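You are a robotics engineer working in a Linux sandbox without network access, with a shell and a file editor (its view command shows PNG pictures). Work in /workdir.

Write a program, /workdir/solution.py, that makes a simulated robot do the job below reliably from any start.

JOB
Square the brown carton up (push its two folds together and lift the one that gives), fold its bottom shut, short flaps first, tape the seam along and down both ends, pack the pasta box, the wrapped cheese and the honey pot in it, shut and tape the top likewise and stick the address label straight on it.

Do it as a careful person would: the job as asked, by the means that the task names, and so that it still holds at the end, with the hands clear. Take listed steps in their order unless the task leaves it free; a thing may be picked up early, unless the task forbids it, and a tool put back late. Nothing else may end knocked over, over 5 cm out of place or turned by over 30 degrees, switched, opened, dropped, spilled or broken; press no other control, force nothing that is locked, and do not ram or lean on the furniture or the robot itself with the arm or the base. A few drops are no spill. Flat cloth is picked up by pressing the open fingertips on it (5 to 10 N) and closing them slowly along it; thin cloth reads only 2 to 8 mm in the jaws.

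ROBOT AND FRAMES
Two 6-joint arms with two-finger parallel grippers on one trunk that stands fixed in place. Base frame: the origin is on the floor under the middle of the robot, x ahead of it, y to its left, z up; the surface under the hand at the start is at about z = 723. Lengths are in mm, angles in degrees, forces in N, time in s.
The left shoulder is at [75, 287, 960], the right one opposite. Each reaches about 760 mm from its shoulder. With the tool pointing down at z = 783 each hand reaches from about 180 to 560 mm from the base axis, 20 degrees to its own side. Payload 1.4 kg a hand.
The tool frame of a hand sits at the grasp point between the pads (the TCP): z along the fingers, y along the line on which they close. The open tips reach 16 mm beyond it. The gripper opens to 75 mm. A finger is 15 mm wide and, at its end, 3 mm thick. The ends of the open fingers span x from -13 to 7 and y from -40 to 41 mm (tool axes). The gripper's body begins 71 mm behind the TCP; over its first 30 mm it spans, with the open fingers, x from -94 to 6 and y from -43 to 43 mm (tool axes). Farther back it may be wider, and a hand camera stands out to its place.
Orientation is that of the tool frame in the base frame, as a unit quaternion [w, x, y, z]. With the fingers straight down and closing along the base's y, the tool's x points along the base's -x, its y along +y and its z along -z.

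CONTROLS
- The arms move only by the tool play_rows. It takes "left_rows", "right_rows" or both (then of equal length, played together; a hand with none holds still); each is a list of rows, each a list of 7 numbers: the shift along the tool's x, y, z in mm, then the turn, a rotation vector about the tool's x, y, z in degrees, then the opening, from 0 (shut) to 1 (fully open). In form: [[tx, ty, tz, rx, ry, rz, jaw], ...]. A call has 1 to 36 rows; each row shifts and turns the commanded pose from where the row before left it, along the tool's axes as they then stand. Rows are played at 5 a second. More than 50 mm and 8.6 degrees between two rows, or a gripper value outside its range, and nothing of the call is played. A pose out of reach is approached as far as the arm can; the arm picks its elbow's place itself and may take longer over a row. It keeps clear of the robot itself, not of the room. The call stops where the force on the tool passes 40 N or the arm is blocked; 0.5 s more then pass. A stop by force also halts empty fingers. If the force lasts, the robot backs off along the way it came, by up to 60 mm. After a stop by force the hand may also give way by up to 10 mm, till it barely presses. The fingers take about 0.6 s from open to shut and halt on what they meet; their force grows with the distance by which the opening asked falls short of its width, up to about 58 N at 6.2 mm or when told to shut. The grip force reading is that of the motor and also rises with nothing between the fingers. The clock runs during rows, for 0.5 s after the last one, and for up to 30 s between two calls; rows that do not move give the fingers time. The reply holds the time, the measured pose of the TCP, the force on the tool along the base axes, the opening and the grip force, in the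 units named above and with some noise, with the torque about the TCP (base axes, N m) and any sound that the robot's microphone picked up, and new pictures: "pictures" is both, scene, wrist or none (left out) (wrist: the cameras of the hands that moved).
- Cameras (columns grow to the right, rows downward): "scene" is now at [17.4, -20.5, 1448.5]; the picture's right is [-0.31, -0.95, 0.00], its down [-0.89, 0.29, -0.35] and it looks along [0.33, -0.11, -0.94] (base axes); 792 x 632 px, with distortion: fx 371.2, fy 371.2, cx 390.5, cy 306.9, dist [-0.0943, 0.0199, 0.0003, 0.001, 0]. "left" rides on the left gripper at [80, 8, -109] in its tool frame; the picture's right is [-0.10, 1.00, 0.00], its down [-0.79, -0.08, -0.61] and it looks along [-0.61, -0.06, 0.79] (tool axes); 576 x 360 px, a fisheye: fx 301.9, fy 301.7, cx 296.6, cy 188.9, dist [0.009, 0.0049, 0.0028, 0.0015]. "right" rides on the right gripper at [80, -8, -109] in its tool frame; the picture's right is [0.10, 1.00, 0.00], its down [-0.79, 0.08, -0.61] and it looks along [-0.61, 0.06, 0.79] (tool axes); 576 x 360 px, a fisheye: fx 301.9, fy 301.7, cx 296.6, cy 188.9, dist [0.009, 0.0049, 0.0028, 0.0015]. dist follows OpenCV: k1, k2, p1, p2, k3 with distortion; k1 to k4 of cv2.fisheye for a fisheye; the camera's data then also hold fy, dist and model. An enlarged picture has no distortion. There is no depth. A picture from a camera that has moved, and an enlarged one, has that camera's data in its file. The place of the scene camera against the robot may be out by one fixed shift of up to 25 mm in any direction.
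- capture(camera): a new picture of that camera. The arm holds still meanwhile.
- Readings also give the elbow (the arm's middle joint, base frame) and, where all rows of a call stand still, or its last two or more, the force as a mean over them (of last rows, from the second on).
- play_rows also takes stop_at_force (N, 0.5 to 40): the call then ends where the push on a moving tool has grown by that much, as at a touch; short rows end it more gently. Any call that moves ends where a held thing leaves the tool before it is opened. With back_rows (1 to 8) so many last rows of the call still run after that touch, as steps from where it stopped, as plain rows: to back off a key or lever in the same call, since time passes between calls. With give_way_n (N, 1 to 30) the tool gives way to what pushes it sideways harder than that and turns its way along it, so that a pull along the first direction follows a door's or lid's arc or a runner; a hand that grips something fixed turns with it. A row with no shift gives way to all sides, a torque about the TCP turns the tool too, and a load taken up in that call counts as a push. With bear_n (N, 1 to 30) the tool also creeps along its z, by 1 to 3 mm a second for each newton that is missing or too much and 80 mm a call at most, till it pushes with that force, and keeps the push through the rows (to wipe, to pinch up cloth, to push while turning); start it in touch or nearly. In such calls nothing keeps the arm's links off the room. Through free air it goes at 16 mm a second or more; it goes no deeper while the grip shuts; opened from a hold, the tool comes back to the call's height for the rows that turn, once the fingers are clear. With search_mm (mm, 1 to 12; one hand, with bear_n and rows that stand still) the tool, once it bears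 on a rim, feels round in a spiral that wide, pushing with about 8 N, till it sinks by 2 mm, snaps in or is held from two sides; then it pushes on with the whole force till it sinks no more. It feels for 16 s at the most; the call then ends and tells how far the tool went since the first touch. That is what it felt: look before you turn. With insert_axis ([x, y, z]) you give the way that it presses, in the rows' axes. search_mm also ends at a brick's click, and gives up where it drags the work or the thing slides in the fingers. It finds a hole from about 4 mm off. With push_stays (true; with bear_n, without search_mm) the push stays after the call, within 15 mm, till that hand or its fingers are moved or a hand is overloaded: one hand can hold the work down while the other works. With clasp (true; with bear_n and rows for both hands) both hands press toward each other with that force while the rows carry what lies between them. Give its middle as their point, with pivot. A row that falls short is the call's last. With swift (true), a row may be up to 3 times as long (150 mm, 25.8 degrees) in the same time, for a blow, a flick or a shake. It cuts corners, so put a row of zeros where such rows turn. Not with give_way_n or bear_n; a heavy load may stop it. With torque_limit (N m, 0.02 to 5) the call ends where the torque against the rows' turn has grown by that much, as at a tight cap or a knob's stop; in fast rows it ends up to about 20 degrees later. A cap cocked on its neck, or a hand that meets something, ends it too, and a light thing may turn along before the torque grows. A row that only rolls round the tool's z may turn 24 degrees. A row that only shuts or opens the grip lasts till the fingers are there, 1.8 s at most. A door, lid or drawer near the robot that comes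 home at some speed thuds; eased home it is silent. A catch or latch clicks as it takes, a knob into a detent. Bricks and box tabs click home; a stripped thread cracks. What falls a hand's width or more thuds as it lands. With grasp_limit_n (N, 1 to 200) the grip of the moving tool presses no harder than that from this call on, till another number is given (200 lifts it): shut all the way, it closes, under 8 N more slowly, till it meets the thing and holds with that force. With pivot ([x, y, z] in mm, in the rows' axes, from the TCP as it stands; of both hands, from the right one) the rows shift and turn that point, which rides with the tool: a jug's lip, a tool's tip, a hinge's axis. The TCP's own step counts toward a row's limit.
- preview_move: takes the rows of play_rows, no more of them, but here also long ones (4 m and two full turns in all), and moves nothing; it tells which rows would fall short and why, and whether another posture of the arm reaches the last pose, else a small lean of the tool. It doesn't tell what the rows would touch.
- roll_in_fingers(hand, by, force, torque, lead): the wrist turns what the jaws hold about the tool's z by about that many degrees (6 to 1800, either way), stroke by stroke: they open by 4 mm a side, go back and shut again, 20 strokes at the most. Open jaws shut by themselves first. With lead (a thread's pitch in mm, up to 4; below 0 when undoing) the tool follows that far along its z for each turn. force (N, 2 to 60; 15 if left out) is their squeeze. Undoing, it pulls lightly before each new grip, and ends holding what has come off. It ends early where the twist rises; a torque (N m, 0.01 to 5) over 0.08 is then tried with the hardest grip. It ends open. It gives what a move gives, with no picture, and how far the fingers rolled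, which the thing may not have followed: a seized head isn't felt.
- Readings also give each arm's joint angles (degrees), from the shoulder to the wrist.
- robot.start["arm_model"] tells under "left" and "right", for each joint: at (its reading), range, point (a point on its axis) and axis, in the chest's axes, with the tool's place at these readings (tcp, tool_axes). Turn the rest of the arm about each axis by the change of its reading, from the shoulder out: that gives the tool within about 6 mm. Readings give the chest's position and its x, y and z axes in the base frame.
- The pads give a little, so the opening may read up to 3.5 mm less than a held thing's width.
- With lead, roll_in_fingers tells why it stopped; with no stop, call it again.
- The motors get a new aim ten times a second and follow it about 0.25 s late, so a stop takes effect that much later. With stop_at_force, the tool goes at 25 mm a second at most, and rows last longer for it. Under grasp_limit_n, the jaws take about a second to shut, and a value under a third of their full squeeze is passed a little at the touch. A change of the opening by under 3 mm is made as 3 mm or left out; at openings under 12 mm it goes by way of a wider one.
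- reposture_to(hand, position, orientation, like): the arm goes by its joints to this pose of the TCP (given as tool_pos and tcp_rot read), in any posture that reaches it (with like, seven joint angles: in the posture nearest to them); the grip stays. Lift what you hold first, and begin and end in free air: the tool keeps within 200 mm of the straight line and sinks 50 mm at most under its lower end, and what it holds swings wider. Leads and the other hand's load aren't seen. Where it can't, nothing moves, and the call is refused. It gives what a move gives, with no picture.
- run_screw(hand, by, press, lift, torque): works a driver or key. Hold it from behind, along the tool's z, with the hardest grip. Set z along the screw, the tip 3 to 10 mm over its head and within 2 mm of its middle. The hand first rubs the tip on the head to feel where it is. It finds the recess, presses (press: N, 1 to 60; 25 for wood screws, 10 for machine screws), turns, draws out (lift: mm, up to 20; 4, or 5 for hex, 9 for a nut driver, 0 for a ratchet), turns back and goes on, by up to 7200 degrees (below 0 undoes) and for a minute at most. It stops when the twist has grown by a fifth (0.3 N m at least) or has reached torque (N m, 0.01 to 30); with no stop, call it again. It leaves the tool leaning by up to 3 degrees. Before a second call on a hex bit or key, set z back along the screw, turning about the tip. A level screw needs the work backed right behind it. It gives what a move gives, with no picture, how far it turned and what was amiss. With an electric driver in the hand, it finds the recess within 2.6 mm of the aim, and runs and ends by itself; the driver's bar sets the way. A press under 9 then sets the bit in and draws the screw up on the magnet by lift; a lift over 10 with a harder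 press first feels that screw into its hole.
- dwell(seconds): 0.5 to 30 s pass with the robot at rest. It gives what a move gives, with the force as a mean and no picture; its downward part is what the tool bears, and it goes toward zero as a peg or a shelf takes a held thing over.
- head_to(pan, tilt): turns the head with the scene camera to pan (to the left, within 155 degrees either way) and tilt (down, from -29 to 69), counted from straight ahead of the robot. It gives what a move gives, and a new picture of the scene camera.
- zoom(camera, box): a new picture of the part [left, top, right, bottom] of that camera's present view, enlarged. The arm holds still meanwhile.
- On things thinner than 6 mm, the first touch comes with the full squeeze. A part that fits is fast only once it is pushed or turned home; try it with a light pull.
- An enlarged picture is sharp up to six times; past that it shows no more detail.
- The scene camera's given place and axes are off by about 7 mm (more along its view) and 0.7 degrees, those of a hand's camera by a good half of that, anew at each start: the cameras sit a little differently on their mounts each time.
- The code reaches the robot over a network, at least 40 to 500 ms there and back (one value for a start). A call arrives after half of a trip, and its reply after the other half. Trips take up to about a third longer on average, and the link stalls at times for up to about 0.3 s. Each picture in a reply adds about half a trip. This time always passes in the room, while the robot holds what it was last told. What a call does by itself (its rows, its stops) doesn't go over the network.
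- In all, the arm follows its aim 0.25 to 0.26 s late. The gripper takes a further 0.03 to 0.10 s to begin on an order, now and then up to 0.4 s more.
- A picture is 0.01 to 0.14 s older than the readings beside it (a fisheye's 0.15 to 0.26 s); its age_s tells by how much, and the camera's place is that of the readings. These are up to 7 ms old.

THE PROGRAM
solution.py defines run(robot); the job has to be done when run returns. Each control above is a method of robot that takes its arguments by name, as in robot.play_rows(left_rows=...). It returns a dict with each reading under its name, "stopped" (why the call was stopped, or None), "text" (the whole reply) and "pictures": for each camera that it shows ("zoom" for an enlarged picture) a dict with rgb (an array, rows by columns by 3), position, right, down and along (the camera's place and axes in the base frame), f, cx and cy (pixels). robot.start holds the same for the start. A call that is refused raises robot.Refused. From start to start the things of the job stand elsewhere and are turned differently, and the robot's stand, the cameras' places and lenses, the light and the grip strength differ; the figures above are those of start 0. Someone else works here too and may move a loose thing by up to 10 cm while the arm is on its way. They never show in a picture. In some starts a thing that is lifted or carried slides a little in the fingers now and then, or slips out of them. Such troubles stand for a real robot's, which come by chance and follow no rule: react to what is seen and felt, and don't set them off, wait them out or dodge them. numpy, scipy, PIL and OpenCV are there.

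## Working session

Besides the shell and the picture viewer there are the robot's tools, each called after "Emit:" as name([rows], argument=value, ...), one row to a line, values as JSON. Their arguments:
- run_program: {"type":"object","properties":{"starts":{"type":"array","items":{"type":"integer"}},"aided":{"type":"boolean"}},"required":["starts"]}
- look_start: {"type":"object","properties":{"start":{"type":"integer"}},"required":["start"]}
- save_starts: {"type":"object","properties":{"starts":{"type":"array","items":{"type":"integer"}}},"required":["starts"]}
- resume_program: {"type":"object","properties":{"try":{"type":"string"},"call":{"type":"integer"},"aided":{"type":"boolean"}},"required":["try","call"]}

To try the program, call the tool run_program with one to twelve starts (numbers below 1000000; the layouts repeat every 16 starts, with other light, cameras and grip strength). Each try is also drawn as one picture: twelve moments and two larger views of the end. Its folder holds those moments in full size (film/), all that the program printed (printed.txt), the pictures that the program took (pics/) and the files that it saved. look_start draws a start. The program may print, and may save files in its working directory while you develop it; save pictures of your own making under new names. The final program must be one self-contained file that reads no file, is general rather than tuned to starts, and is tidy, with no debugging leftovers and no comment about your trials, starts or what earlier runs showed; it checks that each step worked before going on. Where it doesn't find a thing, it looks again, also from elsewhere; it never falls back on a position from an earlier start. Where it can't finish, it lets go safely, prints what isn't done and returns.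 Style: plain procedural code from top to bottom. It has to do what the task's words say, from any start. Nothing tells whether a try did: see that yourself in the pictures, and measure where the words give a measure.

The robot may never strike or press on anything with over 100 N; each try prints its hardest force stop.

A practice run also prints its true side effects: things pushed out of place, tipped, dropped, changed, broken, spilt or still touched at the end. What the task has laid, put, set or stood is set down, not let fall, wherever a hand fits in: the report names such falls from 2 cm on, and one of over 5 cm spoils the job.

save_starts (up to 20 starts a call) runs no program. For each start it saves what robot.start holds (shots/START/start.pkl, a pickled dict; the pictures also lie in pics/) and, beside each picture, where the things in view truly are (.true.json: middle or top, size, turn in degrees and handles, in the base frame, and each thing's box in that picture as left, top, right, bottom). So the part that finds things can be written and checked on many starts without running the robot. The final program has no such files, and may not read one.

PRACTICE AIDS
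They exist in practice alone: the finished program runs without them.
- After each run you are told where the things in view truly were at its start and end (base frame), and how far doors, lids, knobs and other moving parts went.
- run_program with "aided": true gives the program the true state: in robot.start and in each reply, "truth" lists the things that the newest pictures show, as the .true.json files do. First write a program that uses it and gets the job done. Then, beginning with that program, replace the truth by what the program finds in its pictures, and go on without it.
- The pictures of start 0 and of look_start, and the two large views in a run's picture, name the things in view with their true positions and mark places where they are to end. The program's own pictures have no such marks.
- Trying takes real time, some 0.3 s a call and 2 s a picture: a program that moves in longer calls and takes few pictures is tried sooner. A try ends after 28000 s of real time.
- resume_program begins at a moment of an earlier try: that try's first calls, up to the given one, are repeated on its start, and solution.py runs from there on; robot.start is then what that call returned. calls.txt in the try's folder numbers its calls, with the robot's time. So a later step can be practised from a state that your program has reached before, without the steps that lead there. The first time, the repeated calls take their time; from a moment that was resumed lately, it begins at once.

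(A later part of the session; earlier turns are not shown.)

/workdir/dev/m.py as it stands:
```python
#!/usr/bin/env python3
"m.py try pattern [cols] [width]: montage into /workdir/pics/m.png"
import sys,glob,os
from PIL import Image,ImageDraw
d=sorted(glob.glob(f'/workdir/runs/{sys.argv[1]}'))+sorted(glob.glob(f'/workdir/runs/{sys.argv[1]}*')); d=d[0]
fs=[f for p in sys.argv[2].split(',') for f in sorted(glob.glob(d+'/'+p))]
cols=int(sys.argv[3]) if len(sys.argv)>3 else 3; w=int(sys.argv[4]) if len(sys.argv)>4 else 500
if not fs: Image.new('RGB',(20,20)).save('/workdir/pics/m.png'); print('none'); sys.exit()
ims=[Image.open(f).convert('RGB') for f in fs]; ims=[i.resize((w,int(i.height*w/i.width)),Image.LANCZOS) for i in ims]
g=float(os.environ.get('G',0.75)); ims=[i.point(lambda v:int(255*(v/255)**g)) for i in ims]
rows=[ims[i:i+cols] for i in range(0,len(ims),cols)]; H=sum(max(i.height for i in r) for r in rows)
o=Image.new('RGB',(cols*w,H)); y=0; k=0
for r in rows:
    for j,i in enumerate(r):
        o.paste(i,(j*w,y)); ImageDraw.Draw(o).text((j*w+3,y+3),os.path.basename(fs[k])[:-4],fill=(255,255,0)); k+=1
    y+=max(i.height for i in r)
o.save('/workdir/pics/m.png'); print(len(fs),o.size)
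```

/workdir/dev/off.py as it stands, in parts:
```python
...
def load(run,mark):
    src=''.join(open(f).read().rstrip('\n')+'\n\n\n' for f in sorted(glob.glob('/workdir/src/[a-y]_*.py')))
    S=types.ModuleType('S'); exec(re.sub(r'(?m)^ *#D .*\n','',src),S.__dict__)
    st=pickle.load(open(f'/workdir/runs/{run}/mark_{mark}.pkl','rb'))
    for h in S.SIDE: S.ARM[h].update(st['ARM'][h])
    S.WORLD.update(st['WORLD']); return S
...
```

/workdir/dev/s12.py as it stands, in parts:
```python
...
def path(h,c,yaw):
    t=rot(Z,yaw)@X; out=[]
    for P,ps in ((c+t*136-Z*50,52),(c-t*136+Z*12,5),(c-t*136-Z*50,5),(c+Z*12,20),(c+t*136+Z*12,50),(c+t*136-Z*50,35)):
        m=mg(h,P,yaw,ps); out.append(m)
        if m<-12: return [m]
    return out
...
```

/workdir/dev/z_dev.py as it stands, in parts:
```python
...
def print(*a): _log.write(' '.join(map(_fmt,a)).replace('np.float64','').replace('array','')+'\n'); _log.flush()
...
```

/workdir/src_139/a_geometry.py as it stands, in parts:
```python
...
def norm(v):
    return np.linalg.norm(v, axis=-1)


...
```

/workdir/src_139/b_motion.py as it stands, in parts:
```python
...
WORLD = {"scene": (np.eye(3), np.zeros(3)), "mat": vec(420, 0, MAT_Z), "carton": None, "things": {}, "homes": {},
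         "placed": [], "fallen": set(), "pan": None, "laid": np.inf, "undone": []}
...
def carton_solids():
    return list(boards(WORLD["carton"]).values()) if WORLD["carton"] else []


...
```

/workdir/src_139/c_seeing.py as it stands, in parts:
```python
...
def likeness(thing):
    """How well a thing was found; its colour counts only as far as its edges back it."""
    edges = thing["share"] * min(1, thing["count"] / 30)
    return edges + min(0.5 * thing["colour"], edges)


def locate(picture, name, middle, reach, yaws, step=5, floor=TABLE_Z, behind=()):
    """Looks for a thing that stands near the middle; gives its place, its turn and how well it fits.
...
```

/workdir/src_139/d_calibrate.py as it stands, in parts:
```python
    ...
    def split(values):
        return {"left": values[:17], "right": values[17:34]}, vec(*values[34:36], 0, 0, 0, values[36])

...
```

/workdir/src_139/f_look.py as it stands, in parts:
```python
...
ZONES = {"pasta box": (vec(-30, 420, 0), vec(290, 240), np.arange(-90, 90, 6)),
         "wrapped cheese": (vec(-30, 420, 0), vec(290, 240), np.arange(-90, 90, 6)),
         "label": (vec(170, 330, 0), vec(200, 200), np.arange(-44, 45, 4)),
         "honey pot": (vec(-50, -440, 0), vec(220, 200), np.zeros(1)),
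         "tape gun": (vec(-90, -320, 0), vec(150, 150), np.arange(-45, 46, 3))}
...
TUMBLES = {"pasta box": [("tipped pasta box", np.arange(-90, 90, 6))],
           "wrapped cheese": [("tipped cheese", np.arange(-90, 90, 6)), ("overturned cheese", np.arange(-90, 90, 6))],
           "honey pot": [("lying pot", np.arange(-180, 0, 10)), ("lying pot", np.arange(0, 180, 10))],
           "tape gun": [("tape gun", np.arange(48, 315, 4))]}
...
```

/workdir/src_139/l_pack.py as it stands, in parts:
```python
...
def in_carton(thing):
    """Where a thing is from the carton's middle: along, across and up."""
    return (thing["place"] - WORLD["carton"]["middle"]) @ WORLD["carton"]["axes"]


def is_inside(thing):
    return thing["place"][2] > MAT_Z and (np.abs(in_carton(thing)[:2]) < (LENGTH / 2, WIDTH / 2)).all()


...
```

```bash
cd /workdir; python3 dev/m.py 140_start207 '37[0-2]_zoom*,377_right*,388_*,389_*,391_*,393_*,406_*' 3 1500; sed -n 365,410p runs/140_start207/calls.txt | cut -c1-200; cat dev/xd.py; cat dev/z_dev.py; cat dev/mk.py
```

```text
none
365 1013.5 s play_rows
366 1015.0 s play_rows
367 1016.7 s play_rows
368 1018.5 s play_rows
369 1020.2 s play_rows
370 1021.7 s play_rows
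371 1030.5 s dwell
372 1032.2 s play_rows
373 1033.9 s play_rows
374 1035.7 s play_rows
375 1037.2 s play_rows
376 1038.7 s play_rows
377 1041.6 s play_rows
378 1044.5 s play_rows
379 1044.8 s zoom
380 1047.3 s play_rows
381 1048.8 s play_rows
382 1050.5 s play_rows
383 1052.2 s play_rows
384 1054.0 s play_rows
385 1055.5 s play_rows
386 1057.0 s play_rows
387 1075.8 s dwell
388 1078.7 s play_rows
389 1081.6 s play_rows
390 1085.8 s play_rows
391 1090.8 s play_rows
392 1091.0 s zoom
393 1093.5 s zoom
394 1095.0 s zoom
395 1099.7 s play_rows
396 1100.0 s capture
397 1102.9 s play_rows
398 1104.4 s play_rows
399 1106.3 s play_rows
400 1106.6 s capture
401 1111.4 s play_rows
402 1111.7 s capture
403 1115.7 s play_rows
404 1116.0 s zoom
405 1123.5 s play_rows
406 1125.0 s play_rows
407 1126.6 s play_rows
408 1131.1 s play_rows
409 1131.3 s zoom
410 1140.2 s play_rows

# forced drops
_play=play; CARRY={}; DICE=[]
def play(paths,rest=0,**o):
    for h,pts in list(paths.items()):
        L=ARM[h]['load']
        if L and L['name'] in GOODS and CARRY.get(L['name'],0)>=0:
            if not DICE: DICE.append(np.random.default_rng(int(abs(LINK['robot'].start['right_tool_pos'][0]*10))+SEED))
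            n=L['name']; k=CARRY.setdefault(n,int(DICE[0].integers(14,72)) if n in DROP else 10**6)
            if k<len(pts):
                pts=pts+pts[-1:]*max(0,k+14-len(pts)); pts=[{**p,'jaw':72} if k<=i<k+4 else p for i,p in enumerate(pts)][:k+4]; pts+=[{**pts[-1],'jaw':0}]*10
                q=joints_at(h,pts[k]); print('DROP',n,NCALL[0],true_pose(h,q)[0].round()); paths={h:pts}; CARRY[n]=-1
            else: CARRY[n]=k-len(pts)
    return _play(paths,rest,**o)
_carry_out=carry_out
def carry_out(what,step):
    if what!='pack': return _carry_out(what,step)
    for _ in range(3):
        if _carry_out(what,step): return True
        n=[n for n in GOODS if n not in WORLD['placed']][0]; print('GIVEN UP',n,truly_in(n)); WORLD['placed'].append(n)
    return len(WORLD['placed'])==3
_troubled=troubled
def troubled(step,e):
    _troubled(step,e)
    if step.__name__=='pack': print('   goods',*[f'{n[:3]} {truly_in(n)[1:]} z{TRUTH[n]["centre"][2]:.0f}' for n in GOODS if n in TRUTH and truly_in(n)!='?'])
_find_thing=find_thing
def find_thing(name):
    if name in WORLD['fallen'] and name in GOODS:
        park(); p=scene_picture(WORLD['mat']+ZONES[name][0]*0.7,480); stash('table'+name[:3],picture=p,rgb=(np.exp(p['light'])-12).clip(0,255).astype(np.uint8),carton=WORLD['carton']); save('table',p)
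    t=_find_thing(name)
    if name in WORLD['fallen']: print('   as',t['shape'])
    return t
SEED=0; DROP=list(GOODS)

# ================================================================ dev hooks
import pickle, time, traceback
np.set_printoptions(precision=1,suppress=True,linewidth=220)
_log=open('log.txt','w')
def _fmt(x): return '%.1f'%x if isinstance(x,(float,np.floating)) else str(x)
def print(*a): _log.write(' '.join(map(_fmt,a)).replace('np.float64','').replace('array','')+'\n'); _log.flush()
TRUTH={}; NCALL=[0]; SHOTS=[0]
_call=call
def call(name,**k):
    try: r=_call(name,**k)
    except Trouble as e: print('  REFUSED',NCALL[0],str(e)[:200]); raise
    NCALL[0]+=1
    for e in r.get('truth') or []: TRUTH[e['name'].replace('brown carton ','')]=e
    t=[l for l in r['text'].split('\n') if not l.startswith(('clock','stops so','left_','right_','chest','head','pictures','left joints','right joints','truth','heard: rip'))]
    if name=='play_rows' and t and 'as much as was asked' not in t[0]: print('  TEXT',NCALL[0],' | '.join(t)[:160])
    return r
def T(n,k='centre'): return vec(*TRUTH[n][k])
def refresh(): call('capture',camera='scene')
def angles():
    g=lambda k:f"{TRUTH[k]['now']:.0f}" if k in TRUTH else '?'
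    return 'wall '+g('left wall')+' B '+' '.join(g(f'{a} bottom flap') for a in('left','right','front','back'))+' T '+' '.join(g(f'{a} top flap') for a in('left','right','front','back'))
def true_carton():
    try:
        P=[T(f'{k} {e} flap','pivot') for k in('front','back') for e in('bottom','top')]; a=T('front bottom flap','axis')
        return '%s yaw %.0f'%(np.mean(P,0).round(),wrapped(heading(a),180))
    except KeyError: return '?'
def tell(tag,*a):
    if TRUTH: refresh()
    print(' ',tag,'#%d'%NCALL[0],*a,'|',true_carton(),angles())
def force(h): return vec(*LINK['reading'][h+'_ft_force']).round()
def off(h): return (where(h,aim(h)['at'])-aim(h)['place']).round()
def save(name,pic,pts=None,solids=()):
    im=(255*(np.clip(np.exp(pic['light'])-12,0,255)/255)**0.8).astype(np.uint8)[:,:,::-1].copy()
    if pts is not None:
        for u,v in project(pic,pts[in_view(pic,pts,solids)]): cv2.circle(im,(int(u*8),int(v*8)),9,(0,255,255),-1,cv2.LINE_AA,3)
    cv2.imwrite('s%03d_%s.jpg'%(NCALL[0],name.replace(' ','')),im)
def shot(name,place=None,half=260):
    save(name,scene_picture(place if place is not None else WORLD['carton']['middle'] if WORLD['carton'] else WORLD['mat'],half))
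def stash(name,**d):
    if 'picture' in d: d['picture']={k:v for k,v in d['picture'].items() if k not in('light','slopes')}
    pickle.dump(dict(d,truth=dict(TRUTH),call=NCALL[0]),open('d%03d_%s.pkl'%(NCALL[0],name.replace(' ','')),'wb'))
def mark(name):
    call('dwell',seconds=0.5)
    W={k:({a:b for a,b in v.items() if a not in('light','slopes')} if k=='view' else v) for k,v in WORLD.items()}
    pickle.dump(dict(ARM=ARM,WORLD=W,heard=LINK['heard'],T=TRUTH,n=NCALL[0],name=name,clock=LINK['reading']['clock']),open(f'mark_{name}.pkl','wb'))
    print('MARK',name,NCALL[0],'t',round(LINK['reading']['clock']),time.strftime('%H:%M'))
def run(robot):
    begin(robot); steps=[s for s in STEPS]
    names=[s[1].__name__ for s in steps]; names[5]='tape_bottom'; names[9]='tape_top'; first=0
    if STATES:
        seen={e['name'].replace('brown carton ',''):e for e in robot.start.get('truth') or []}
        STATE=min(STATES,key=lambda s:abs(s['clock']-robot.start['clock'])+sum(norm(vec(*e['centre'])-vec(*s['T'][n]['centre'])) for n,e in seen.items() if 'centre' in e and 'centre' in s['T'].get(n,{})))
        print('FROM',STATE['name'],STATE['n'])
        for h in SIDE: ARM[h].update(STATE['ARM'][h])
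        WORLD.update(STATE['WORLD']); LINK['heard']=STATE['heard']; TRUTH.update(STATE['T']); NCALL[0]=STATE['n']
        if STATE['name'] in names: first=names.index(STATE['name'])+1
    todo=[(n,globals()[n]) for n in PLAN] if PLAN else list(zip(names,[s[1] for s in steps]))[first:]
    try:
        for name,step in todo:
            if not carry_out(name,step): print('FAILED',name,NCALL[0]); break
            mark(name)
            if name==LAST: break
        else: print('END')
    except Exception: print('CRASH',traceback.format_exc()[-700:])
    if not KEEP_HEAD: call('head_to',pan=150,tilt=0)
NAMES={'tape gun':'red tape gun','label':'address label'}
def seen_thing(name,t,n=1):
    e=TRUTH.get(NAMES.get(name,name)); d='?'
    if e: d='%s %.0f'%((t['place']-vec(*(e['handles'][0] if 'gun' in name else e['centre'])))[:2].round(),wrapped(t['yaw']-e['yaw']-(90 if name=='label' else 0),180)*(name!='honey pot'))
    print('  saw',name[:7],n,t['place'][:2].round(),round(t['yaw']),'err',d,'%.2f %.2f'%(t['share'],t['colour']),t['count'])
def seen_carton(picture,guess,c,near,far,shear,flaps):
    e=carton_edges(c,bent_creases(c)); save('carton',picture,e[0],e[2]); stash('carton',picture=picture,guess=guess,found=c,shear=shear,flaps=flaps)
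    print('  carton #%d'%NCALL[0],c['middle'].round(),'yaw %.0f sh %.0f'%(yaw_of(c),c['shear']),c['upper'].round(),'%.2f %.2f c%.2f'%(near['share'],far['share'],credit(picture,{**c,'share':1})),'|',true_carton(),angles())
def true_grasp():
    if 'red tape gun' not in TRUTH: return ''
    refresh(); e=TRUTH['red tape gun']; p,R=pose_of('right'); a,b=vec(*e['handles'][0]),vec(*e['centre'])
    return 'true',R.T@(a-p),R.T@(b-a)
def truly_in(name):
    try:
        P=[T(f'{k} {e} flap','pivot') for k in('front','back') for e in('bottom','top')]; yaw=wrapped(heading(T('front bottom flap','axis')),180); e=TRUTH[name]
        return 'true',((vec(*e['centre'])-np.mean(P,0))@turn(Z*yaw)).round(),round(wrapped(e['yaw']-yaw,180)),e.get('tilt')
    except KeyError: return '?'

def roller(tag,*a):
    c=WORLD['carton']; t='?'
    if TRUTH:
        refresh(); e=TRUTH['red tape gun']; H=vec(*e['handles'][0]); d=unit(vec(*e['centre'])-H); G=pose_of('right')[1]@ARM['right']['load']['pose'][1]
        G=Rotation.from_rotvec(np.cross(G@unit(vec(93.4,17.5,0)),d)).as_matrix()@G; R=H+G@vec(235,-34,0)
        P=[T(f'{k} {e} flap','pivot') for k in('front','back') for e in('bottom','top')]; yaw=wrapped(heading(T('front bottom flap','axis')),180)
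        t=((R-np.mean(P,0))@turn(Z*yaw)-53*Z).round(); t='%s L%.0f'%(t,np.degrees(np.arccos(-G[2,0])))
    print(' ',tag,'#%d'%NCALL[0],*a,'read',roller_at(c).round(),'L%.0f'%np.degrees(np.arccos(-(pose_of('right')[1]@ARM['right']['load']['pose'][1])[2,0])),'true',t,'rip',heard('rip'),heard('snap'),'|',true_carton(),angles()[5:])

def far_end():
    c=WORLD['carton']; P=on_top(c,124,0,-25); best=None
    for d in (150,120):
      for az in (30,45,60):
        for el in (20,35,50):
          for sp in range(-180,180,30):
            v=turn(Z*(yaw_of(c)+az))@vec(cos(el),0,sin(el))
            for tilt in (0,25):
              w=way(P+v*d,frame(-v,Z)@turn(Z*sp)@turn(Y*(38-tilt)),0,vec(80,8,-109)); e=ease('left',[w],obstacles())
              if e>6 and (best is None or (cos(az)*cos(el),e)>best[0]): best=((cos(az)*cos(el),e),w)
    if best: travel('left',best[1],rest=1); save('far',hand_picture('left')); park()
def lab(tag):
    e='?'
    if TRUTH: refresh(); e=TRUTH['address label']; e=truly_in('address label'),e['foot_top_z']
    print(' ',tag,'#%d'%NCALL[0],e,'gap',read_gap('left'),read_gap('right'),off('left'),off('right'),force('right')); shot(tag,where('left')+40*X,110)
def held(name,tag):
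    if not TRUTH: return
    h=GOODS[name]['hand']; pic=hand_picture(h); refresh(); e=TRUTH[name]; p,R=pose_of(h); L=ARM[h]['load']
    save(tag,pic); stash(tag+name[:3],picture=pic,rgb=(np.exp(pic['light'])-12).clip(0,255).astype(np.uint8),load=L,pose=(p,R))
    print('  held',tag,'#%d'%NCALL[0],'in hand',(R.T@(vec(*e['centre'])-p)).round(),'model',L['middle'].round(),'tilt',e.get('tilt'),off(h),read_gap(h),truly_in(name))
def troubled(step,e):
    print('RETRY',step.__name__,NCALL[0],str(e)[:110])
    try: tell('fail',off('left'),off('right'),force('left'),force('right')); shot('fail')
    except Exception: pass
#!/usr/bin/env python3
"mk.py [final] [last=step] [from=try:mark] [plan=a,b] [with=file]: builds solution.py"
import sys,glob,pickle,base64,re
o=dict(a.split('=') if '=' in a else (a,1) for a in sys.argv[1:])
src=''.join(open(f).read().rstrip('\n')+'\n\n\n' for f in sorted(glob.glob('/workdir/src/[a-y]_*.py'))).rstrip('\n')+'\n'
if 'final' in o: out=re.sub(r'(?m)^ *#D .*\n','',src)
else:
    out=src.replace('#D ','')+open('/workdir/dev/z_dev.py').read()
    for w in filter(None,o.get('with','').split(',')): out+=open('/workdir/dev/%s.py'%w).read()
    st='None'
    if 'from' in o:
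        st=''
        for one in o['from'].split(','):
            t,m=one.split(':'); f=glob.glob(f'/workdir/runs/{t}/mark_{m}.pkl')[0]; raw=open(f,'rb').read(); print(f.split('/')[3],'call',pickle.loads(raw)['n'])
            st+=f'pickle.loads(__import__("base64").b64decode({base64.b64encode(raw)!r})),'
    out+=f"\nSTATES={st}\nLAST={o.get('last')!r}\nPLAN={o['plan'].split(',') if 'plan' in o else None!r}\nKEEP_HEAD={'head' in o}\n"
compile(out,'solution.py','exec'); open('/workdir/solution.py','w').write(out)
import ast,collections,builtins,inspect
final=ast.parse(re.sub(r'(?m)^ *#D .*\n','',src)); tree=ast.parse(out)
for n,c in collections.Counter([f.name for f in final.body if isinstance(f,(ast.FunctionDef,ast.ClassDef))]+[t.id for a in final.body if isinstance(a,ast.Assign) for tt in a.targets for t in ast.walk(tt) if isinstance(t,ast.Name) and isinstance(t.ctx,ast.Store)]).items():
    if c>1: print('DUPLICATE',n)
defs={f.name:f for f in tree.body if isinstance(f,ast.FunctionDef)}
glob_names=set(dir(builtins))|{n.id for a in tree.body if not isinstance(a,ast.FunctionDef) for n in ast.walk(a) if isinstance(n,ast.Name)}|set(defs)|{(a.asname or a.name) for i in ast.walk(tree) if isinstance(i,(ast.Import,ast.ImportFrom)) for a in i.names}|{c.name for c in tree.body if isinstance(c,ast.ClassDef)}
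for f in [f for f in tree.body if isinstance(f,ast.FunctionDef)]:
    local={n.id for n in ast.walk(f) if isinstance(n,ast.Name) and isinstance(n.ctx,ast.Store)}|{n.arg for n in ast.walk(f) if isinstance(n,ast.arg)}|{n.name for n in ast.walk(f) if isinstance(n,(ast.FunctionDef,ast.ExceptHandler)) and n is not f}
    for n in ast.walk(f):
        if isinstance(n,ast.Name) and n.id not in local|glob_names: print('UNKNOWN',f.name,n.id)
        if isinstance(n,ast.Call) and isinstance(n.func,ast.Name) and n.func.id in defs and n.func.id not in local and not any(isinstance(a,ast.Starred) for a in n.args):
            a=defs[n.func.id].args; most=len(a.args); least=most-len(a.defaults); named={k.arg for k in n.keywords}
            if (len(n.args)>most and not a.vararg) or (None not in named and any(x.arg not in named for x in a.args[len(n.args):least])) or (not a.kwarg and named-{None}-{x.arg for x in a.args+a.kwonlyargs}): print('ARITY',f.name,n.func.id,n.lineno)
```

```bash
cd /workdir; cat dev/m.py; cat src/f_look.py; python3 - <<'E'
import cv2,numpy as np
ims=[cv2.resize(cv2.imread(f'runs/140_start207/pics/{n}.png'),(500,400)) for n in ['372_zoom','377_right','388_zoom','389_zoom','391_zoom','393_zoom']]
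cv2.imwrite('pics/m.png',np.vstack([np.hstack(ims[:3]),np.hstack(ims[3:])]))
E
```

```text
#!/usr/bin/env python3
"m.py try pattern [cols] [width]: montage into /workdir/pics/m.png"
import sys,glob,os
from PIL import Image,ImageDraw
d=sorted(glob.glob(f'/workdir/runs/{sys.argv[1]}'))+sorted(glob.glob(f'/workdir/runs/{sys.argv[1]}*')); d=d[0]
fs=[f for p in sys.argv[2].split(',') for f in sorted(glob.glob(d+'/'+p))]
cols=int(sys.argv[3]) if len(sys.argv)>3 else 3; w=int(sys.argv[4]) if len(sys.argv)>4 else 500
if not fs: Image.new('RGB',(20,20)).save('/workdir/pics/m.png'); print('none'); sys.exit()
ims=[Image.open(f).convert('RGB') for f in fs]; ims=[i.resize((w,int(i.height*w/i.width)),Image.LANCZOS) for i in ims]
g=float(os.environ.get('G',0.75)); ims=[i.point(lambda v:int(255*(v/255)**g)) for i in ims]
rows=[ims[i:i+cols] for i in range(0,len(ims),cols)]; H=sum(max(i.height for i in r) for r in rows)
o=Image.new('RGB',(cols*w,H)); y=0; k=0
for r in rows:
    for j,i in enumerate(r):
        o.paste(i,(j*w,y)); ImageDraw.Draw(o).text((j*w+3,y+3),os.path.basename(fs[k])[:-4],fill=(255,255,0)); k+=1
    y+=max(i.height for i in r)
o.save('/workdir/pics/m.png'); print(len(fs),o.size)
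# ---------------------------------------------------------------- finding things

# Where a thing is looked for first, from the middle of the mat, how far round there, and at which turns.
ZONES = {"pasta box": (vec(-30, 420, 0), vec(290, 240), np.arange(-90, 90, 6)),
         "wrapped cheese": (vec(-30, 420, 0), vec(290, 240), np.arange(-90, 90, 6)),
         "label": (vec(170, 330, 0), vec(200, 200), np.arange(-44, 45, 4)),
         "honey pot": (vec(-50, -440, 0), vec(220, 200), np.zeros(1)),
         "tape gun": (vec(-90, -320, 0), vec(150, 150), np.arange(-45, 46, 3))}
# The other shapes and turns in which a thing is looked for, once it may have fallen.
TUMBLES = {"pasta box": [("tipped pasta box", np.arange(-90, 90, 6))],
           "wrapped cheese": [("tipped cheese", np.arange(-90, 90, 6)), ("overturned cheese", np.arange(-90, 90, 6))],
           "honey pot": [("lying pot", np.arange(-180, 0, 10)), ("lying pot", np.arange(0, 180, 10))],
           "tape gun": [("tape gun", np.arange(48, 315, 4))]}


def turn_head(pan):
    if WORLD["pan"] != pan:
        WORLD["pan"], WORLD["view"] = pan, picture_from(call("head_to", pan=pan, tilt=58)["pictures"]["scene"])


def locate_again(picture, thing, reach):
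    turns = [0] if thing["shape"] == "honey pot" else thing["yaw"] + np.arange(-6, 7, 3)
    return locate(picture, thing["shape"], thing["place"], reach, turns, 3, thing["place"][2], carton_solids())


def close_picture(thing):
    points = placed(thing["shape"], thing["place"], thing["axes"])[0]
    middle = (points.min(0) + points.max(0)) / 2
    return scene_picture(middle, norm(points - middle).max() + 60)


def find_thing(name):
    """Finds a thing with the scene camera. If in doubt, it looks farther round, with the head turned."""
    offset, reach, yaws = ZONES[name]
    middle, found = WORLD["mat"] + offset, []
    forms = [(name, yaws)] + TUMBLES.get(name, []) * (name in WORLD["fallen"])
    park()
    for pan, more in ((0, 0), (round(heading(middle) / 2), 100), (round(heading(middle)), 40)):
        turn_head(pan)
        picture = scene_picture(middle, reach.max() + more + 110)
        roughs = [locate(picture, form, middle, reach + more, turns, 6) for form, turns in forms]
        found.append(max((locate_again(close_picture(rough), rough, 9) for rough in roughs), key=likeness))
        if likeness(found[-1]) > 0.8:
            break
    turn_head(0)
    thing = max(found, key=lambda one: likeness(one) + 0.1 * (one is found[0]))
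    #D seen_thing(name, thing, len(found))
    if likeness(thing) < 0.55:
        raise Trouble(f"the {name} is not to be seen")
    WORLD["things"][name] = thing
    return thing


def confirmed(hand, name):
    """Looks at a thing with the camera of the hand over it; gives nothing if it may have been moved meanwhile.

    That camera judges best where the thing lies to its right or left, so only this is taken over.
    If it fails twice at one place, the scene camera has found the thing there twice and is right.
    """
    thing, picture = WORLD["things"][name], hand_picture(hand)
    now = locate(picture, thing["shape"], thing["place"], 15, [thing["yaw"]], 3, thing["place"][2], carton_solids())
    #D e = placed(now['shape'], now['place'], now['axes'], picture['eye']); save(name, picture, e[0], e[2]); refresh(); seen_thing(name, now, 0); print('     shift', now['place'] - thing['place'])
    if likeness(now) > 0.48 and now["share"] > 0.4 and norm(now["place"] - thing["place"]) < 14:
        sideways = picture["axes"][:, 0] * (1, 1, 0)
        return {**thing, "place": thing["place"] + sideways * np.clip(sideways @ (now["place"] - thing["place"]), -7, 7)}
    doubted, WORLD["doubted"] = WORLD.get("doubted", 0), thing["place"]
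    return thing if norm(thing["place"] - doubted) < 4 else None


def survey():
    for name in ZONES:
        find_thing(name)


def look_at_flat(near):
    """The flat carton, looked for close to where it lay and, if it is not there, farther round."""
    for reach, swing, step in ((12, 6, 4), (130, 45, 7)):
        flat = locate(scene_picture(near["place"], 270 + reach), "flat carton", near["place"], reach,
                      near["yaw"] + np.arange(-swing, swing + 1, 3), step, MAT_Z)
        #D print('  flat', flat['place'][:2], flat['yaw'], '%.2f %.2f' % (flat['share'], flat['colour']), flat['count'])
        if flat["share"] > 0.55:
            return flat
    raise Trouble("the flat carton is not to be seen")


def flipped(carton, place, yaw):
    """The carton standing with its other end up."""
    return carton_at(place, turn(Z * yaw), carton["lower"], carton["upper"], -carton["shear"])


def all_poses(carton):
    """The carton on each of its faces, at headings all round."""
    place, ends = carton["middle"], sorted((carton["upper"], carton["lower"]), key=sum, reverse=True)
    standing = [carton_at(place, turn(Z * yaw), *order) for order in (ends, ends[::-1]) for yaw in range(-25, 111, 45)]
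    return standing + [carton_at(place, turn(Z * yaw) @ axes, *ends) for axes in (ON_SIDE, ON_END) for yaw in range(-135, 181, 45)]


def sheared(carton):
    """Till one of its ends is shut, the standing carton may have sheared either way."""
    loose = not is_lying(carton) and not is_shut(carton) and carton["lower"].min() < 85
    return [{**carton, "shear": shear} for shear in (-10, 10) if loose]


def credit(picture, carton):
    """How well a fitted carton suits the picture: its edges are met, and the mat does not show where its boards are."""
    points = np.array([middle + axes @ (half * (i, j, 0)) for middle, axes, half in boards(carton).values()
                       for i in (-0.5, 0.5) for j in (-0.5, 0.5)])
    return carton["share"] * min(1, np.mean(redness(picture, points) > WORLD["least red"]) / 0.7)


def look_at_carton(guess=None, shear=2, flaps=5, or_else=(), anyhow=False):
    """Parks the hands and finds the carton; shear and flaps tell how far the guess may be off in these.

    It may also be as in one of the guesses `or_else`, and with `anyhow` it may have tumbled into any pose.
    """
    def best(picture, guesses, reach, swing):
        found = [locate_carton(picture, one, reach, swing, shear, flaps) for one in guesses]
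        return max(({**carton, "share": credit(picture, carton)} for carton in found), key=lambda carton: carton["share"])

    guess = WORLD["carton"] = guess or WORLD["carton"]
    park()
    picture = scene_picture(guess["middle"], 290)
    near, far = best(picture, [guess], 30, 10), best(picture, [guess, *or_else, *sheared(guess)], 120, 25)
    carton = far if far["share"] > near["share"] + 0.04 * (norm(near["middle"] - guess["middle"]) < 25) else near
    if carton["share"] < 0.5:
        poses = all_poses(guess) if anyhow else [moved(guess, guess["middle"], turn(Z * yaw)) for yaw in (0, -45, 45)]
        rough = best(scene_picture(guess["middle"], 480), poses, 240, 25)
        picture = scene_picture(rough["middle"], 290)
        far = best(picture, [rough], 10, 5)
        carton = far if far["share"] > carton["share"] + 0.08 else carton
    #D seen_carton(picture, guess, carton, near, far, shear, flaps)
    if carton["share"] < 0.38:
        raise Trouble("the carton is not as it should be")
    WORLD["carton"] = carton
    return carton


def look_at_top():
    """Finds the carton with its flaps folded; they may lie shut or stand ajar."""
    return look_at_carton({**WORLD["carton"], "upper": SHUT}, flaps=0, or_else=[{**WORLD["carton"], "upper": AJAR}])


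def track_carton(guess):
    """Finds the carton close to a guess with the hands where they are; if they hide it, the guess stands."""
    now = locate_carton(scene_picture(guess["middle"], 290), guess, 20, 5, 0.3, 0)
    #D print('  track', '%.2f' % now['share'], now['count'], now['middle'] - guess['middle'], yaw_of(now) - yaw_of(guess), '|', now['middle'].round(), round(yaw_of(now)), true_carton())
    WORLD["carton"] = now if now["count"] > 60 and now["share"] > 0.4 else guess
    return WORLD["carton"]


def check_place():
    """Makes sure that the carton has not left its place since it was found; the hands stay where they are."""
    carton = WORLD["carton"]
    picture = scene_picture(carton["middle"], 290)
    now = locate_carton(picture, carton, 5, 0, 0.3, 2)
    #D print('  still', '%.2f' % now['share'], now['count'], now['middle'] - carton['middle'])
    if now["count"] > 50 and (now["share"] < 0.6 * carton["share"] or norm(now["middle"] - carton["middle"]) > 9):
        WORLD["carton"] = locate_carton(picture, carton, 120, 25, 0.3, 2)
        raise Trouble("the carton is no longer where it was found")
```

View /workdir/pics/m.png

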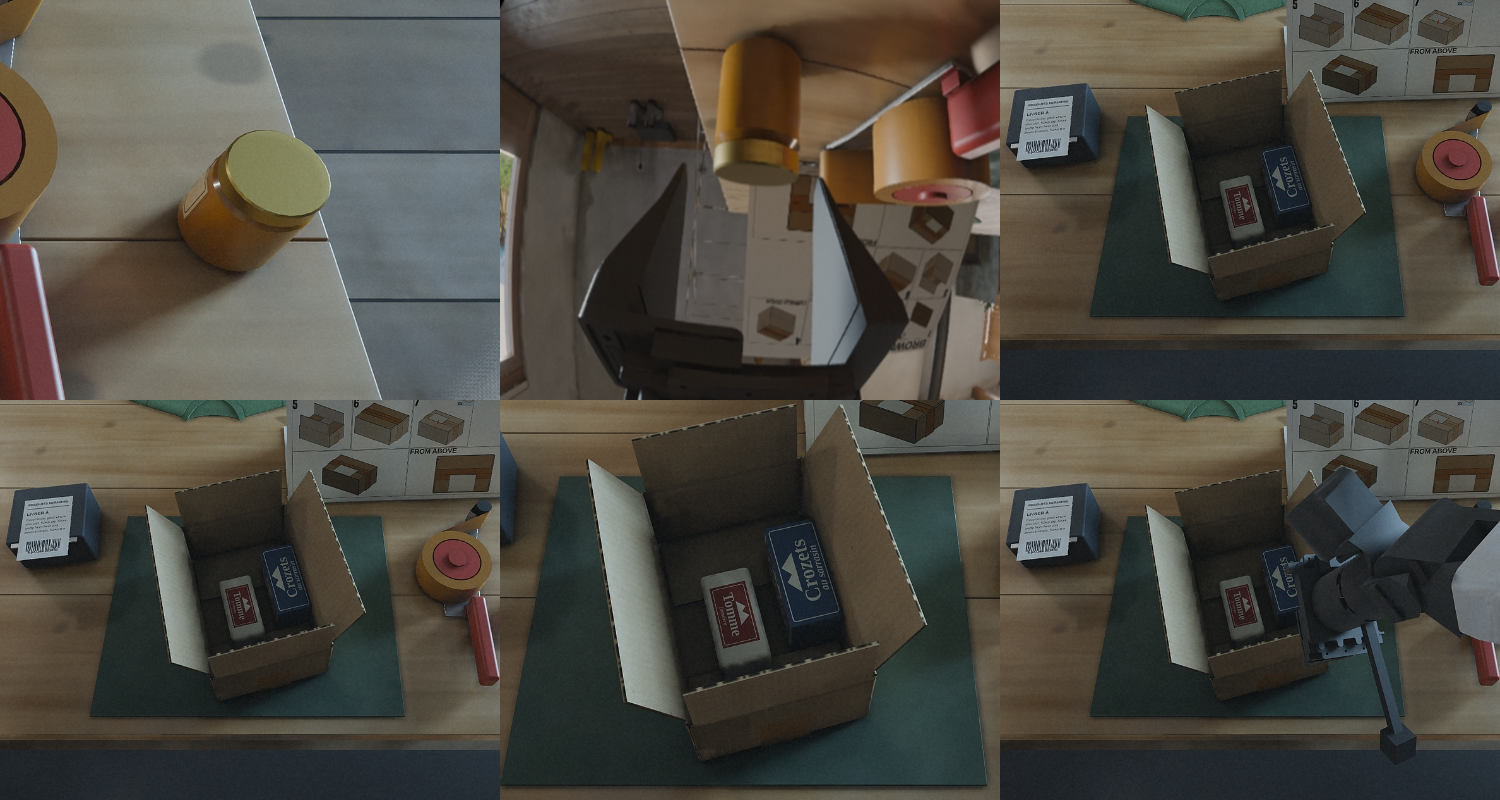

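```bash
cd /workdir; ls runs/*/d*_fallen*.pkl | wc -l; ls runs/*/d*_table*.pkl | wc -l; ls -d runs/13[0-9]_* | sed 's/_start.*//' | uniq -c; grep -h -A3 '^  floor' runs/13[5-8]_*/log.txt | grep -E '^  (floor|saw|   as)|^   as' | cut -c1-170 | head -120; nproc
```

```text
136
35
      1 runs/130
      1 runs/131
      1 runs/132
     12 runs/133
     12 runs/134
      1 runs/135
      2 runs/136
      1 runs/137
     10 runs/138
     12 runs/139
  floor pasta box [-38.2  53.5 -43. ] -0.0 0.73 0.07 82 ('true', ([188.,  93.,   2.]), -15, 90)
  saw pasta b 3 [615. 159.] -78 err [50. 51.] -75 0.37 0.61 105
   as tipped pasta box
  floor tipped pasta box [-34.1  49.4 -43. ] 0.0 0.75 0.05 83 ('true', ([188.,  93.,   2.]), -15, 90)
  saw pasta b 3 [604. 127.] 12 err [39. 19.] 15 0.40 0.58 69
   as pasta box
  floor pasta box [-38.1  53.5 -43. ] 0.0 0.74 0.08 82 ('true', ([188.,  93.,   2.]), -15, 90)
  saw pasta b 3 [602. 126.] 12 err [37. 18.] 15 0.42 0.58 69
   as pasta box
  floor pasta box [-38.1  53.6 -43. ] 0.0 0.75 0.09 82 ('true', ([188.,  93.,   2.]), -15, 90)
  saw pasta b 3 [605. 127.] 12 err [40. 19.] 15 0.41 0.58 72
   as pasta box
  floor wrapped cheese [ 13.   36.4 -43. ] -1.9 0.69 0.50 82 ('true', ([ 13.,  38., -26.]), -2, 3)
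  floor lying pot [ 18.3  16.4 -43. ] -91.1 0.52 0.12 82 ('true', ([ -3831.,  -4243., -60768.]), 60, 77)
  saw honey p 3 [ 458. -355.] -182 err [3073. 4516.] -0 0.36 0.20 76
  floor lying pot [ 11.8  16.7 -43. ] -90.8 0.56 0.11 82 ('true', ([ -3831.,  -4243., -60768.]), 60, 77)
  saw honey p 3 [ 459. -355.] -181 err [3074. 4516.] -0 0.36 0.17 76
  floor lying pot [ 11.8  16.5 -43. ] -90.8 0.54 0.10 82 ('true', ([ -3831.,  -4243., -60768.]), 60, 77)
  saw honey p 3 [ 241. -308.] 2 err [2856. 4563.] -0 0.23 0.46 81
  floor pasta box [ 17.2 -29.3 -43. ] -0.2 0.67 0.76 112 ('true', ([ 19., -29., -16.]), 0, 3)
  saw pasta b 0 [451.   4.] 13 err [6. 0.] -1 0.48 0.20 104
  floor wrapped cheese [ -5.4  24.8 -43. ] 1.3 0.67 0.79 82 ('true', ([ -4.,  25., -26.]), 1, 0)
  saw honey p 1 [ 540. -405.] 0 err [ 1. -3.] -0 0.70 0.73 67
  saw honey p 0 [ 538. -402.] 0 err [-1.  0.] -0 0.69 0.15 71
  floor honey pot [ 73.1  20.6 -43. ] -13.7 0.68 0.82 67 ('true', ([ 75.,  21., -14.]), 10, 0)
  saw honey p 0 [500.  79.] 0 err [12. 14.] -0 0.00 0.12 0
  floor honey pot [ 73.2  20.7 -43. ] -13.7 0.67 0.82 67 ('true', ([ 75.,  21., -14.]), 10, 0)
  floor wrapped cheese [  0.8  19.6 -43. ] 1.1 0.65 0.72 82 ('true', ([  2.,  20., -26.]), 1, 0)
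  saw wrapped 0 [417.  46.] 16 err [-1. -6.] -1 0.76 0.43 82
  floor lying pot [  4.8   8.1 -43. ] -90.7 0.49 0.21 81 ('true', ([  93., -220.,  -28.]), -24, 86)
  saw honey p 3 [ 569. -163.] 45 err [ -3. -10.] 0 0.42 0.71 83
   as lying pot
  floor lying pot [  4.7   8.  -43. ] -90.7 0.50 0.23 81 ('true', ([  89., -212.,  -28.]), -51, 85)
  saw honey p 1 [ 564. -156.] 40 err [ -2. -10.] 0 0.46 0.83 84
   as lying pot
  floor lying pot [  5.    5.1 -43. ] 90.5 0.50 0.27 82 ('true', ([ 106., -204.,  -26.]), -56, 90)
  saw honey p 2 [ 581. -144.] 48 err [  1. -10.] 0 0.65 0.84 83
   as lying pot
  floor lying pot [  4.6   8.  -43. ] -90.6 0.50 0.23 81 ('true', ([ 106., -203.,  -26.]), -50, 89)
  saw honey p 1 [ 580. -143.] 49 err [  0. -10.] 0 0.68 0.83 75
   as lying pot
  floor lying pot [  4.7   5.  -43. ] 89.7 0.50 0.31 83 ('true', ([ 129., -204.,  -26.]), -38, 89)
  floor honey pot [ 86.8  54.1 -43. ] -12.6 0.55 0.47 58 ('true', ([ 90.,  54., -14.]), -39, 180)
  floor tipped pasta box [-35.   48.7 -43. ] -0.0 0.68 0.09 78 ('true', ([156., 223., -26.]), 71, 0)
  saw pasta b 1 [497. 284.] 87 err [ 7. -1.] -0 0.75 0.70 111
   as pasta box
  floor pasta box [-11.5  22.8 -43. ] -91.3 0.42 0.13 97 ('true', ([164., 312., -26.]), 80, 0)
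  saw pasta b 1 [510. 370.] 89 err [ 7. -1.] -1 0.70 0.74 111
   as pasta box
  floor pasta box [-11.5  22.6 -43. ] -91.4 0.39 0.13 98 ('true', ([114., 132.,   2.]), 31, 90)
  saw pasta b 3 [636. 318.] -1 err [153. 140.] -40 0.38 0.31 111
  floor pasta box [-11.4  22.6 -43. ] -91.6 0.40 0.12 98 ('true', ([114., 132.,   2.]), 31, 90)
  saw pasta b 3 [658. 299.] -91 err [175. 121.] 50 0.32 0.53 111
   as pasta box
  floor tipped pasta box [103.6  48.8 -43. ] 0.9 0.41 0.09 69 ('true', ([114., 132.,   2.]), 31, 90)
  saw pasta b 3 [658. 299.] -91 err [175. 121.] 50 0.32 0.54 111
   as pasta box
  floor wrapped cheese [ 10.   25.5 -43. ] -0.7 0.59 0.70 82 ('true', ([ 10.,  27., -26.]), 0, 3)
  floor lying pot [  2.5  25.3 -43. ] -181.2 0.47 0.22 76 ('true', ([283., -95., -30.]), -85, 90)
  saw honey p 3 [ 705. -472.] 155 err [  30. -442.] 0 0.25 0.60 67
  floor lying pot [  2.6  25.4 -43. ] -181.2 0.47 0.25 76 ('true', ([283., -95., -30.]), -85, 90)
  saw honey p 3 [ 492. -283.] -120 err [-183. -253.] -0 0.25 0.51 82
  floor lying pot [  2.6  25.3 -43. ] -181.2 0.47 0.22 76 ('true', ([283., -95., -30.]), -85, 90)
  saw honey p 3 [ 488. -280.] -119 err [-187. -250.] -0 0.23 0.59 82
  floor pasta box [-14.  -53.1 -43. ] -89.8 0.50 0.13 80 ('true', ([ 77., 151., -22.]), -12, 0)
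  saw pasta b 2 [454. 197.] 0 err [ 5. -1.] -0 0.65 0.66 71
   as pasta box
  floor pasta box [-14.3 -53.2 -43. ] -90.1 0.51 0.12 80 ('true', ([ 77., 150., -22.]), -12, 0)
  saw pasta b 3 [456. 197.] 0 err [ 7. -0.] 0 0.64 0.67 83
   as pasta box
  floor pasta box [-14.3 -53.3 -43. ] -90.1 0.50 0.12 79 ('true', ([ 76., 135., -22.]), -14, 0)
  saw pasta b 3 [642. 320.] -81 err [190. 138.] -79 0.31 0.57 111
   as pasta box
  floor pasta box [-13.9 -53.2 -43. ] -89.7 0.50 0.12 80 ('true', ([ 76., 135., -22.]), -14, 0)
  saw pasta b 3 [642. 320.] -81 err [190. 138.] -79 0.31 0.56 111
   as pasta box
  floor tipped pasta box [-12.7 -53.5 -43. ] -89.1 0.53 0.12 70 ('true', ([ 76., 135., -22.]), -14, 0)
  saw pasta b 3 [642. 320.] -81 err [190. 138.] -79 0.31 0.56 111
   as pasta box
  floor wrapped cheese [-80.8  33.1 -43. ] -87.4 0.82 0.08 30 ('true', ([ 84., 270., -36.]), -5, 180)
  saw wrapped 1 [432. 315.] 7 err [ 1. -1.] 0 0.69 0.87 92
   as overturned cheese
  floor lying pot [-97.6  -5.8 -43. ] -5.3 0.26 0.50 43 ('true', ([ -3936.,  -4158., -60780.]), 56, 98)
  saw honey p 3 [ 440. -297.] -112 err [3012. 4559.] 0 0.24 0.50 82
  floor lying pot [-99.2  -3.2 -43. ] -12.1 0.27 0.52 41 ('true', ([ -3936.,  -4158., -60780.]), 56, 98)
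  saw honey p 3 [ 450. -299.] -120 err [3022. 4557.] -0 0.25 0.53 82
  floor lying pot [ 22.2  15.7 -43. ] -91.0 0.51 0.01 81 ('true', ([ -3936.,  -4158., -60780.]), 56, 98)
  saw honey p 3 [ 446. -296.] -119 err [3018. 4560.] -0 0.21 0.51 82
  floor pasta box [ 22.4 -11.3 -43. ] 8.6 0.66 0.74 112 ('true', ([ 23., -12., -16.]), 8, 3)
  saw pasta b 0 [433. -29.] 20 err [5. 1.] 0 0.60 0.27 111
  floor overturned cheese [ 47.  -60.6 -43. ] -0.6 0.68 0.24 67 ('true', ([-99., 208., -36.]), 20, 0)
  saw wrapped 1 [271. 164.] 31 err [4. 2.] 0 0.57 0.90 82
   as wrapped cheese
  floor lying pot [-86.2  50.4 -43. ] -98.5 0.62 0.38 28 ('true', ([  30., -173.,  -26.]), -56, 90)
  floor honey pot [ 83.6  10.1 -43. ] -14.6 0.60 0.79 67 ('true', ([ 84.,  10., -14.]), 44, 0)
  saw honey p 0 [484.  59.] 0 err [-8.  4.] -0 0.59 0.40 69
  floor tipped pasta box [-35.2  48.4 -43. ] -0.3 0.67 0.05 77 ('true', ([160., 221., -26.]), 70, 0)
  saw pasta b 1 [501. 284.] -94 err [ 9. -1.] -1 0.84 0.74 111
   as pasta box
  floor tipped pasta box [-35.3  48.5 -43. ] -0.3 0.66 0.05 77 ('true', ([205., 279., -26.]), 70, 0)
  saw pasta b 1 [527. 353.] 86 err [ 9. -1.] -1 0.75 0.69 111
   as pasta box
  floor tipped pasta box [-35.3  48.4 -43. ] -0.3 0.66 0.04 77 ('true', ([205., 279., -26.]), 70, 0)
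  saw pasta b 1 [527. 353.] 86 err [ 9. -1.] -1 0.76 0.69 111
   as pasta box
  floor tipped pasta box [-35.3  48.4 -43. ] -0.2 0.67 0.05 77 ('true', ([205., 279., -26.]), 70, 0)
  saw pasta b 1 [527. 353.] -94 err [ 9. -1.] -1 0.75 0.69 111
   as pasta box
  floor tipped pasta box [-35.2  48.4 -43. ] -0.3 0.67 0.04 77 ('true', ([205., 279., -26.]), 70, 0)
  saw pasta b 1 [527. 353.] 86 err [ 9. -1.] -1 0.75 0.70 111
   as pasta box
  floor wrapped cheese [-78.9  32.  -43. ] -90.6 0.78 0.07 28 ('true', ([ 98., 279., -30.]), 6, 90)
  saw wrapped 1 [426. 323.] 22 err [10.  0.] -1 0.52 0.62 93
   as tipped cheese
  floor lying pot [ 82.3  21.7 -43. ] 4.3 0.54 0.48 90 ('true', ([ 84.,  21., -20.]), -87, 90)
2
```

```bash
cd /workdir; ls runs/*/d*_fallen*.pkl | sed 's/_start.*//' | uniq -c | tr '\n' ' '; cat > /tmp/fl.py <<'E'
import sys,glob,pickle,re,numpy as np,cv2
sys.path.insert(0,'/workdir/dev')
import off,types
src=''.join(open(f).read().rstrip('\n')+'\n\n\n' for f in sorted(glob.glob('/workdir/src/[a-y]_*.py')))
S=types.ModuleType('S'); exec(re.sub(r'(?m)^ *#D .*\n','',src),S.__dict__)
def repic(d):
    p=dict(d['picture']); light=np.log(d['rgb'].astype(np.float32)+12.5)
    ch=np.dstack([light.mean(2), 2.5*(light[...,0]-light[...,1]), 2*(light[...,1]-light[...,2])])
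    p['light']=light; p['slopes']=[cv2.Sobel(ch,cv2.CV_32F,1-k,k,scale=1/8) for k in (0,1)]; return p
N={'pas':'pasta box','wra':'wrapped cheese','hon':'honey pot'}
fs=sorted(glob.glob('/workdir/runs/*/d*_fallen*.pkl'))[int(sys.argv[1])::2]
for f in fs:
    d=pickle.load(open(f,'rb')); name=N[f[-7:-4]]
    if 'rgb' not in d or name not in d['truth']: continue
    S.WORLD['carton']=d['carton']; p=repic(d); floor=d['carton']['middle']+S.FLOOR*S.Z
    t=max((S.locate(p,form,floor,(100,70),yaws,4,floor[2],S.carton_solids()) for form,yaws in [(name,S.ZONES[name][2])]+S.TUMBLES[name]),key=S.likeness)
    c=np.array(d['truth'][name]['centre']); tr=(c-d['carton']['middle'])@d['carton']['axes']; err=np.linalg.norm((c-t['place'])[:2])
    acc=S.likeness(t)>0.6 and t['colour']>0.3 and S.is_inside(t)
    print('ACC' if acc else 'rej','TRUE ' if err<15 else 'false','IN ' if abs(tr[0])<120 and abs(tr[1])<80 else 'out','%.2f'%S.likeness(t),'%.2f %.2f'%(t['share'],t['colour']),t['count'],t['shape'],S.in_carton(t)[:2].round(),tr.round(),f.split('/',3)[3][:-4],flush=True)
E
(python3 /tmp/fl.py 0 > /tmp/fl0.txt & python3 /tmp/fl.py 1 > /tmp/fl1.txt; wait); cat /tmp/fl0.txt /tmp/fl1.txt | grep -v '^rej false out' | sort | cut -c1-140; grep -c '^rej false out' /tmp/fl?.txt
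```

```text
     88 runs/113      48 runs/138 /tmp/fl0.txt:0
/tmp/fl1.txt:0
Traceback (most recent call last):
Traceback (most recent call last):
  File "/tmp/fl.py", line 13, in <module>
    d=pickle.load(open(f,'rb')); name=N[f[-7:-4]]
                                      ~^^^^^^^^^^
  File "/tmp/fl.py", line 13, in <module>
    d=pickle.load(open(f,'rb')); name=N[f[-7:-4]]
                                      ~^^^^^^^^^^
KeyError: '110'
KeyError: '400'
```

```bash
cd /workdir; ls runs/113*/d*_fallen*.pkl | head -5; sed -i 's/name=N\[f\[-7:-4\]\]/name=N[f.split("fallen")[1][:3]] if f.split("fallen")[1][:3] in N else None/' /tmp/fl.py; (python3 /tmp/fl.py 0 > /tmp/fl0.txt & python3 /tmp/fl.py 1 > /tmp/fl1.txt; wait); cat /tmp/fl0.txt /tmp/fl1.txt | grep -v '^rej false out' | sort | cut -c1-140; grep -c '^rej false out' /tmp/fl?.txt
```

```text
runs/113_start0/d170_fallenpas400.pkl
runs/113_start0/d171_fallenpas110.pkl
runs/113_start0/d172_fallenwra400.pkl
runs/113_start0/d173_fallenwra110.pkl
runs/113_start0/d174_fallenhon400.pkl
ACC TRUE  IN  0.79 0.55 0.46 58 honey pot [87. 54.] [ 81.  56. -14.] 138_start20/d462_fallenhon
ACC TRUE  IN  0.79 0.55 0.47 90 lying pot [82. 22.] [ 79.  24. -20.] 138_start29/d557_fallenhon
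ACC TRUE  IN  0.94 0.58 0.72 82 wrapped cheese [10. 26.] [  7.  27. -27.] 138_start205/d521_fallenwra
ACC TRUE  IN  0.94 0.69 0.50 82 wrapped cheese [13. 36.] [  7.  37. -27.] 138_start17/d495_fallenwra
ACC TRUE  IN  0.99 0.60 0.78 67 honey pot [84. 10.] [ 88.   7. -14.] 138_start23/d480_fallenhon
ACC TRUE  IN  1.01 0.64 0.74 112 pasta box [ 22. -11.] [ 18. -12. -17.] 138_start224/d384_fallenpas
ACC TRUE  IN  1.02 0.66 0.72 82 wrapped cheese [ 1. 20.] [  3.  25. -26.] 138_start19/d403_fallenwra
ACC TRUE  IN  1.06 0.66 0.79 82 wrapped cheese [-5. 25.] [ -6.  25. -26.] 138_start18/d450_fallenwra
ACC TRUE  IN  1.06 0.68 0.76 112 pasta box [ 17. -29.] [ 17. -29. -17.] 138_start18/d377_fallenpas
ACC TRUE  IN  1.08 0.67 0.82 67 honey pot [73. 21.] [ 73.  21. -14.] 138_start18/d493_fallenhon
ACC TRUE  IN  1.09 0.68 0.82 67 honey pot [73. 21.] [ 73.  21. -14.] 138_start18/d485_fallenhon
ACC false out 0.66 0.51 0.31 83 lying pot [5. 5.] [ 133. -196.  -27.] 138_start19/d574_fallenhon
ACC false out 0.77 0.62 0.37 28 lying pot [-86.  50.] [  24. -174.  -27.] 138_start224/d514_fallenhon
/tmp/fl0.txt:17
/tmp/fl1.txt:18
```

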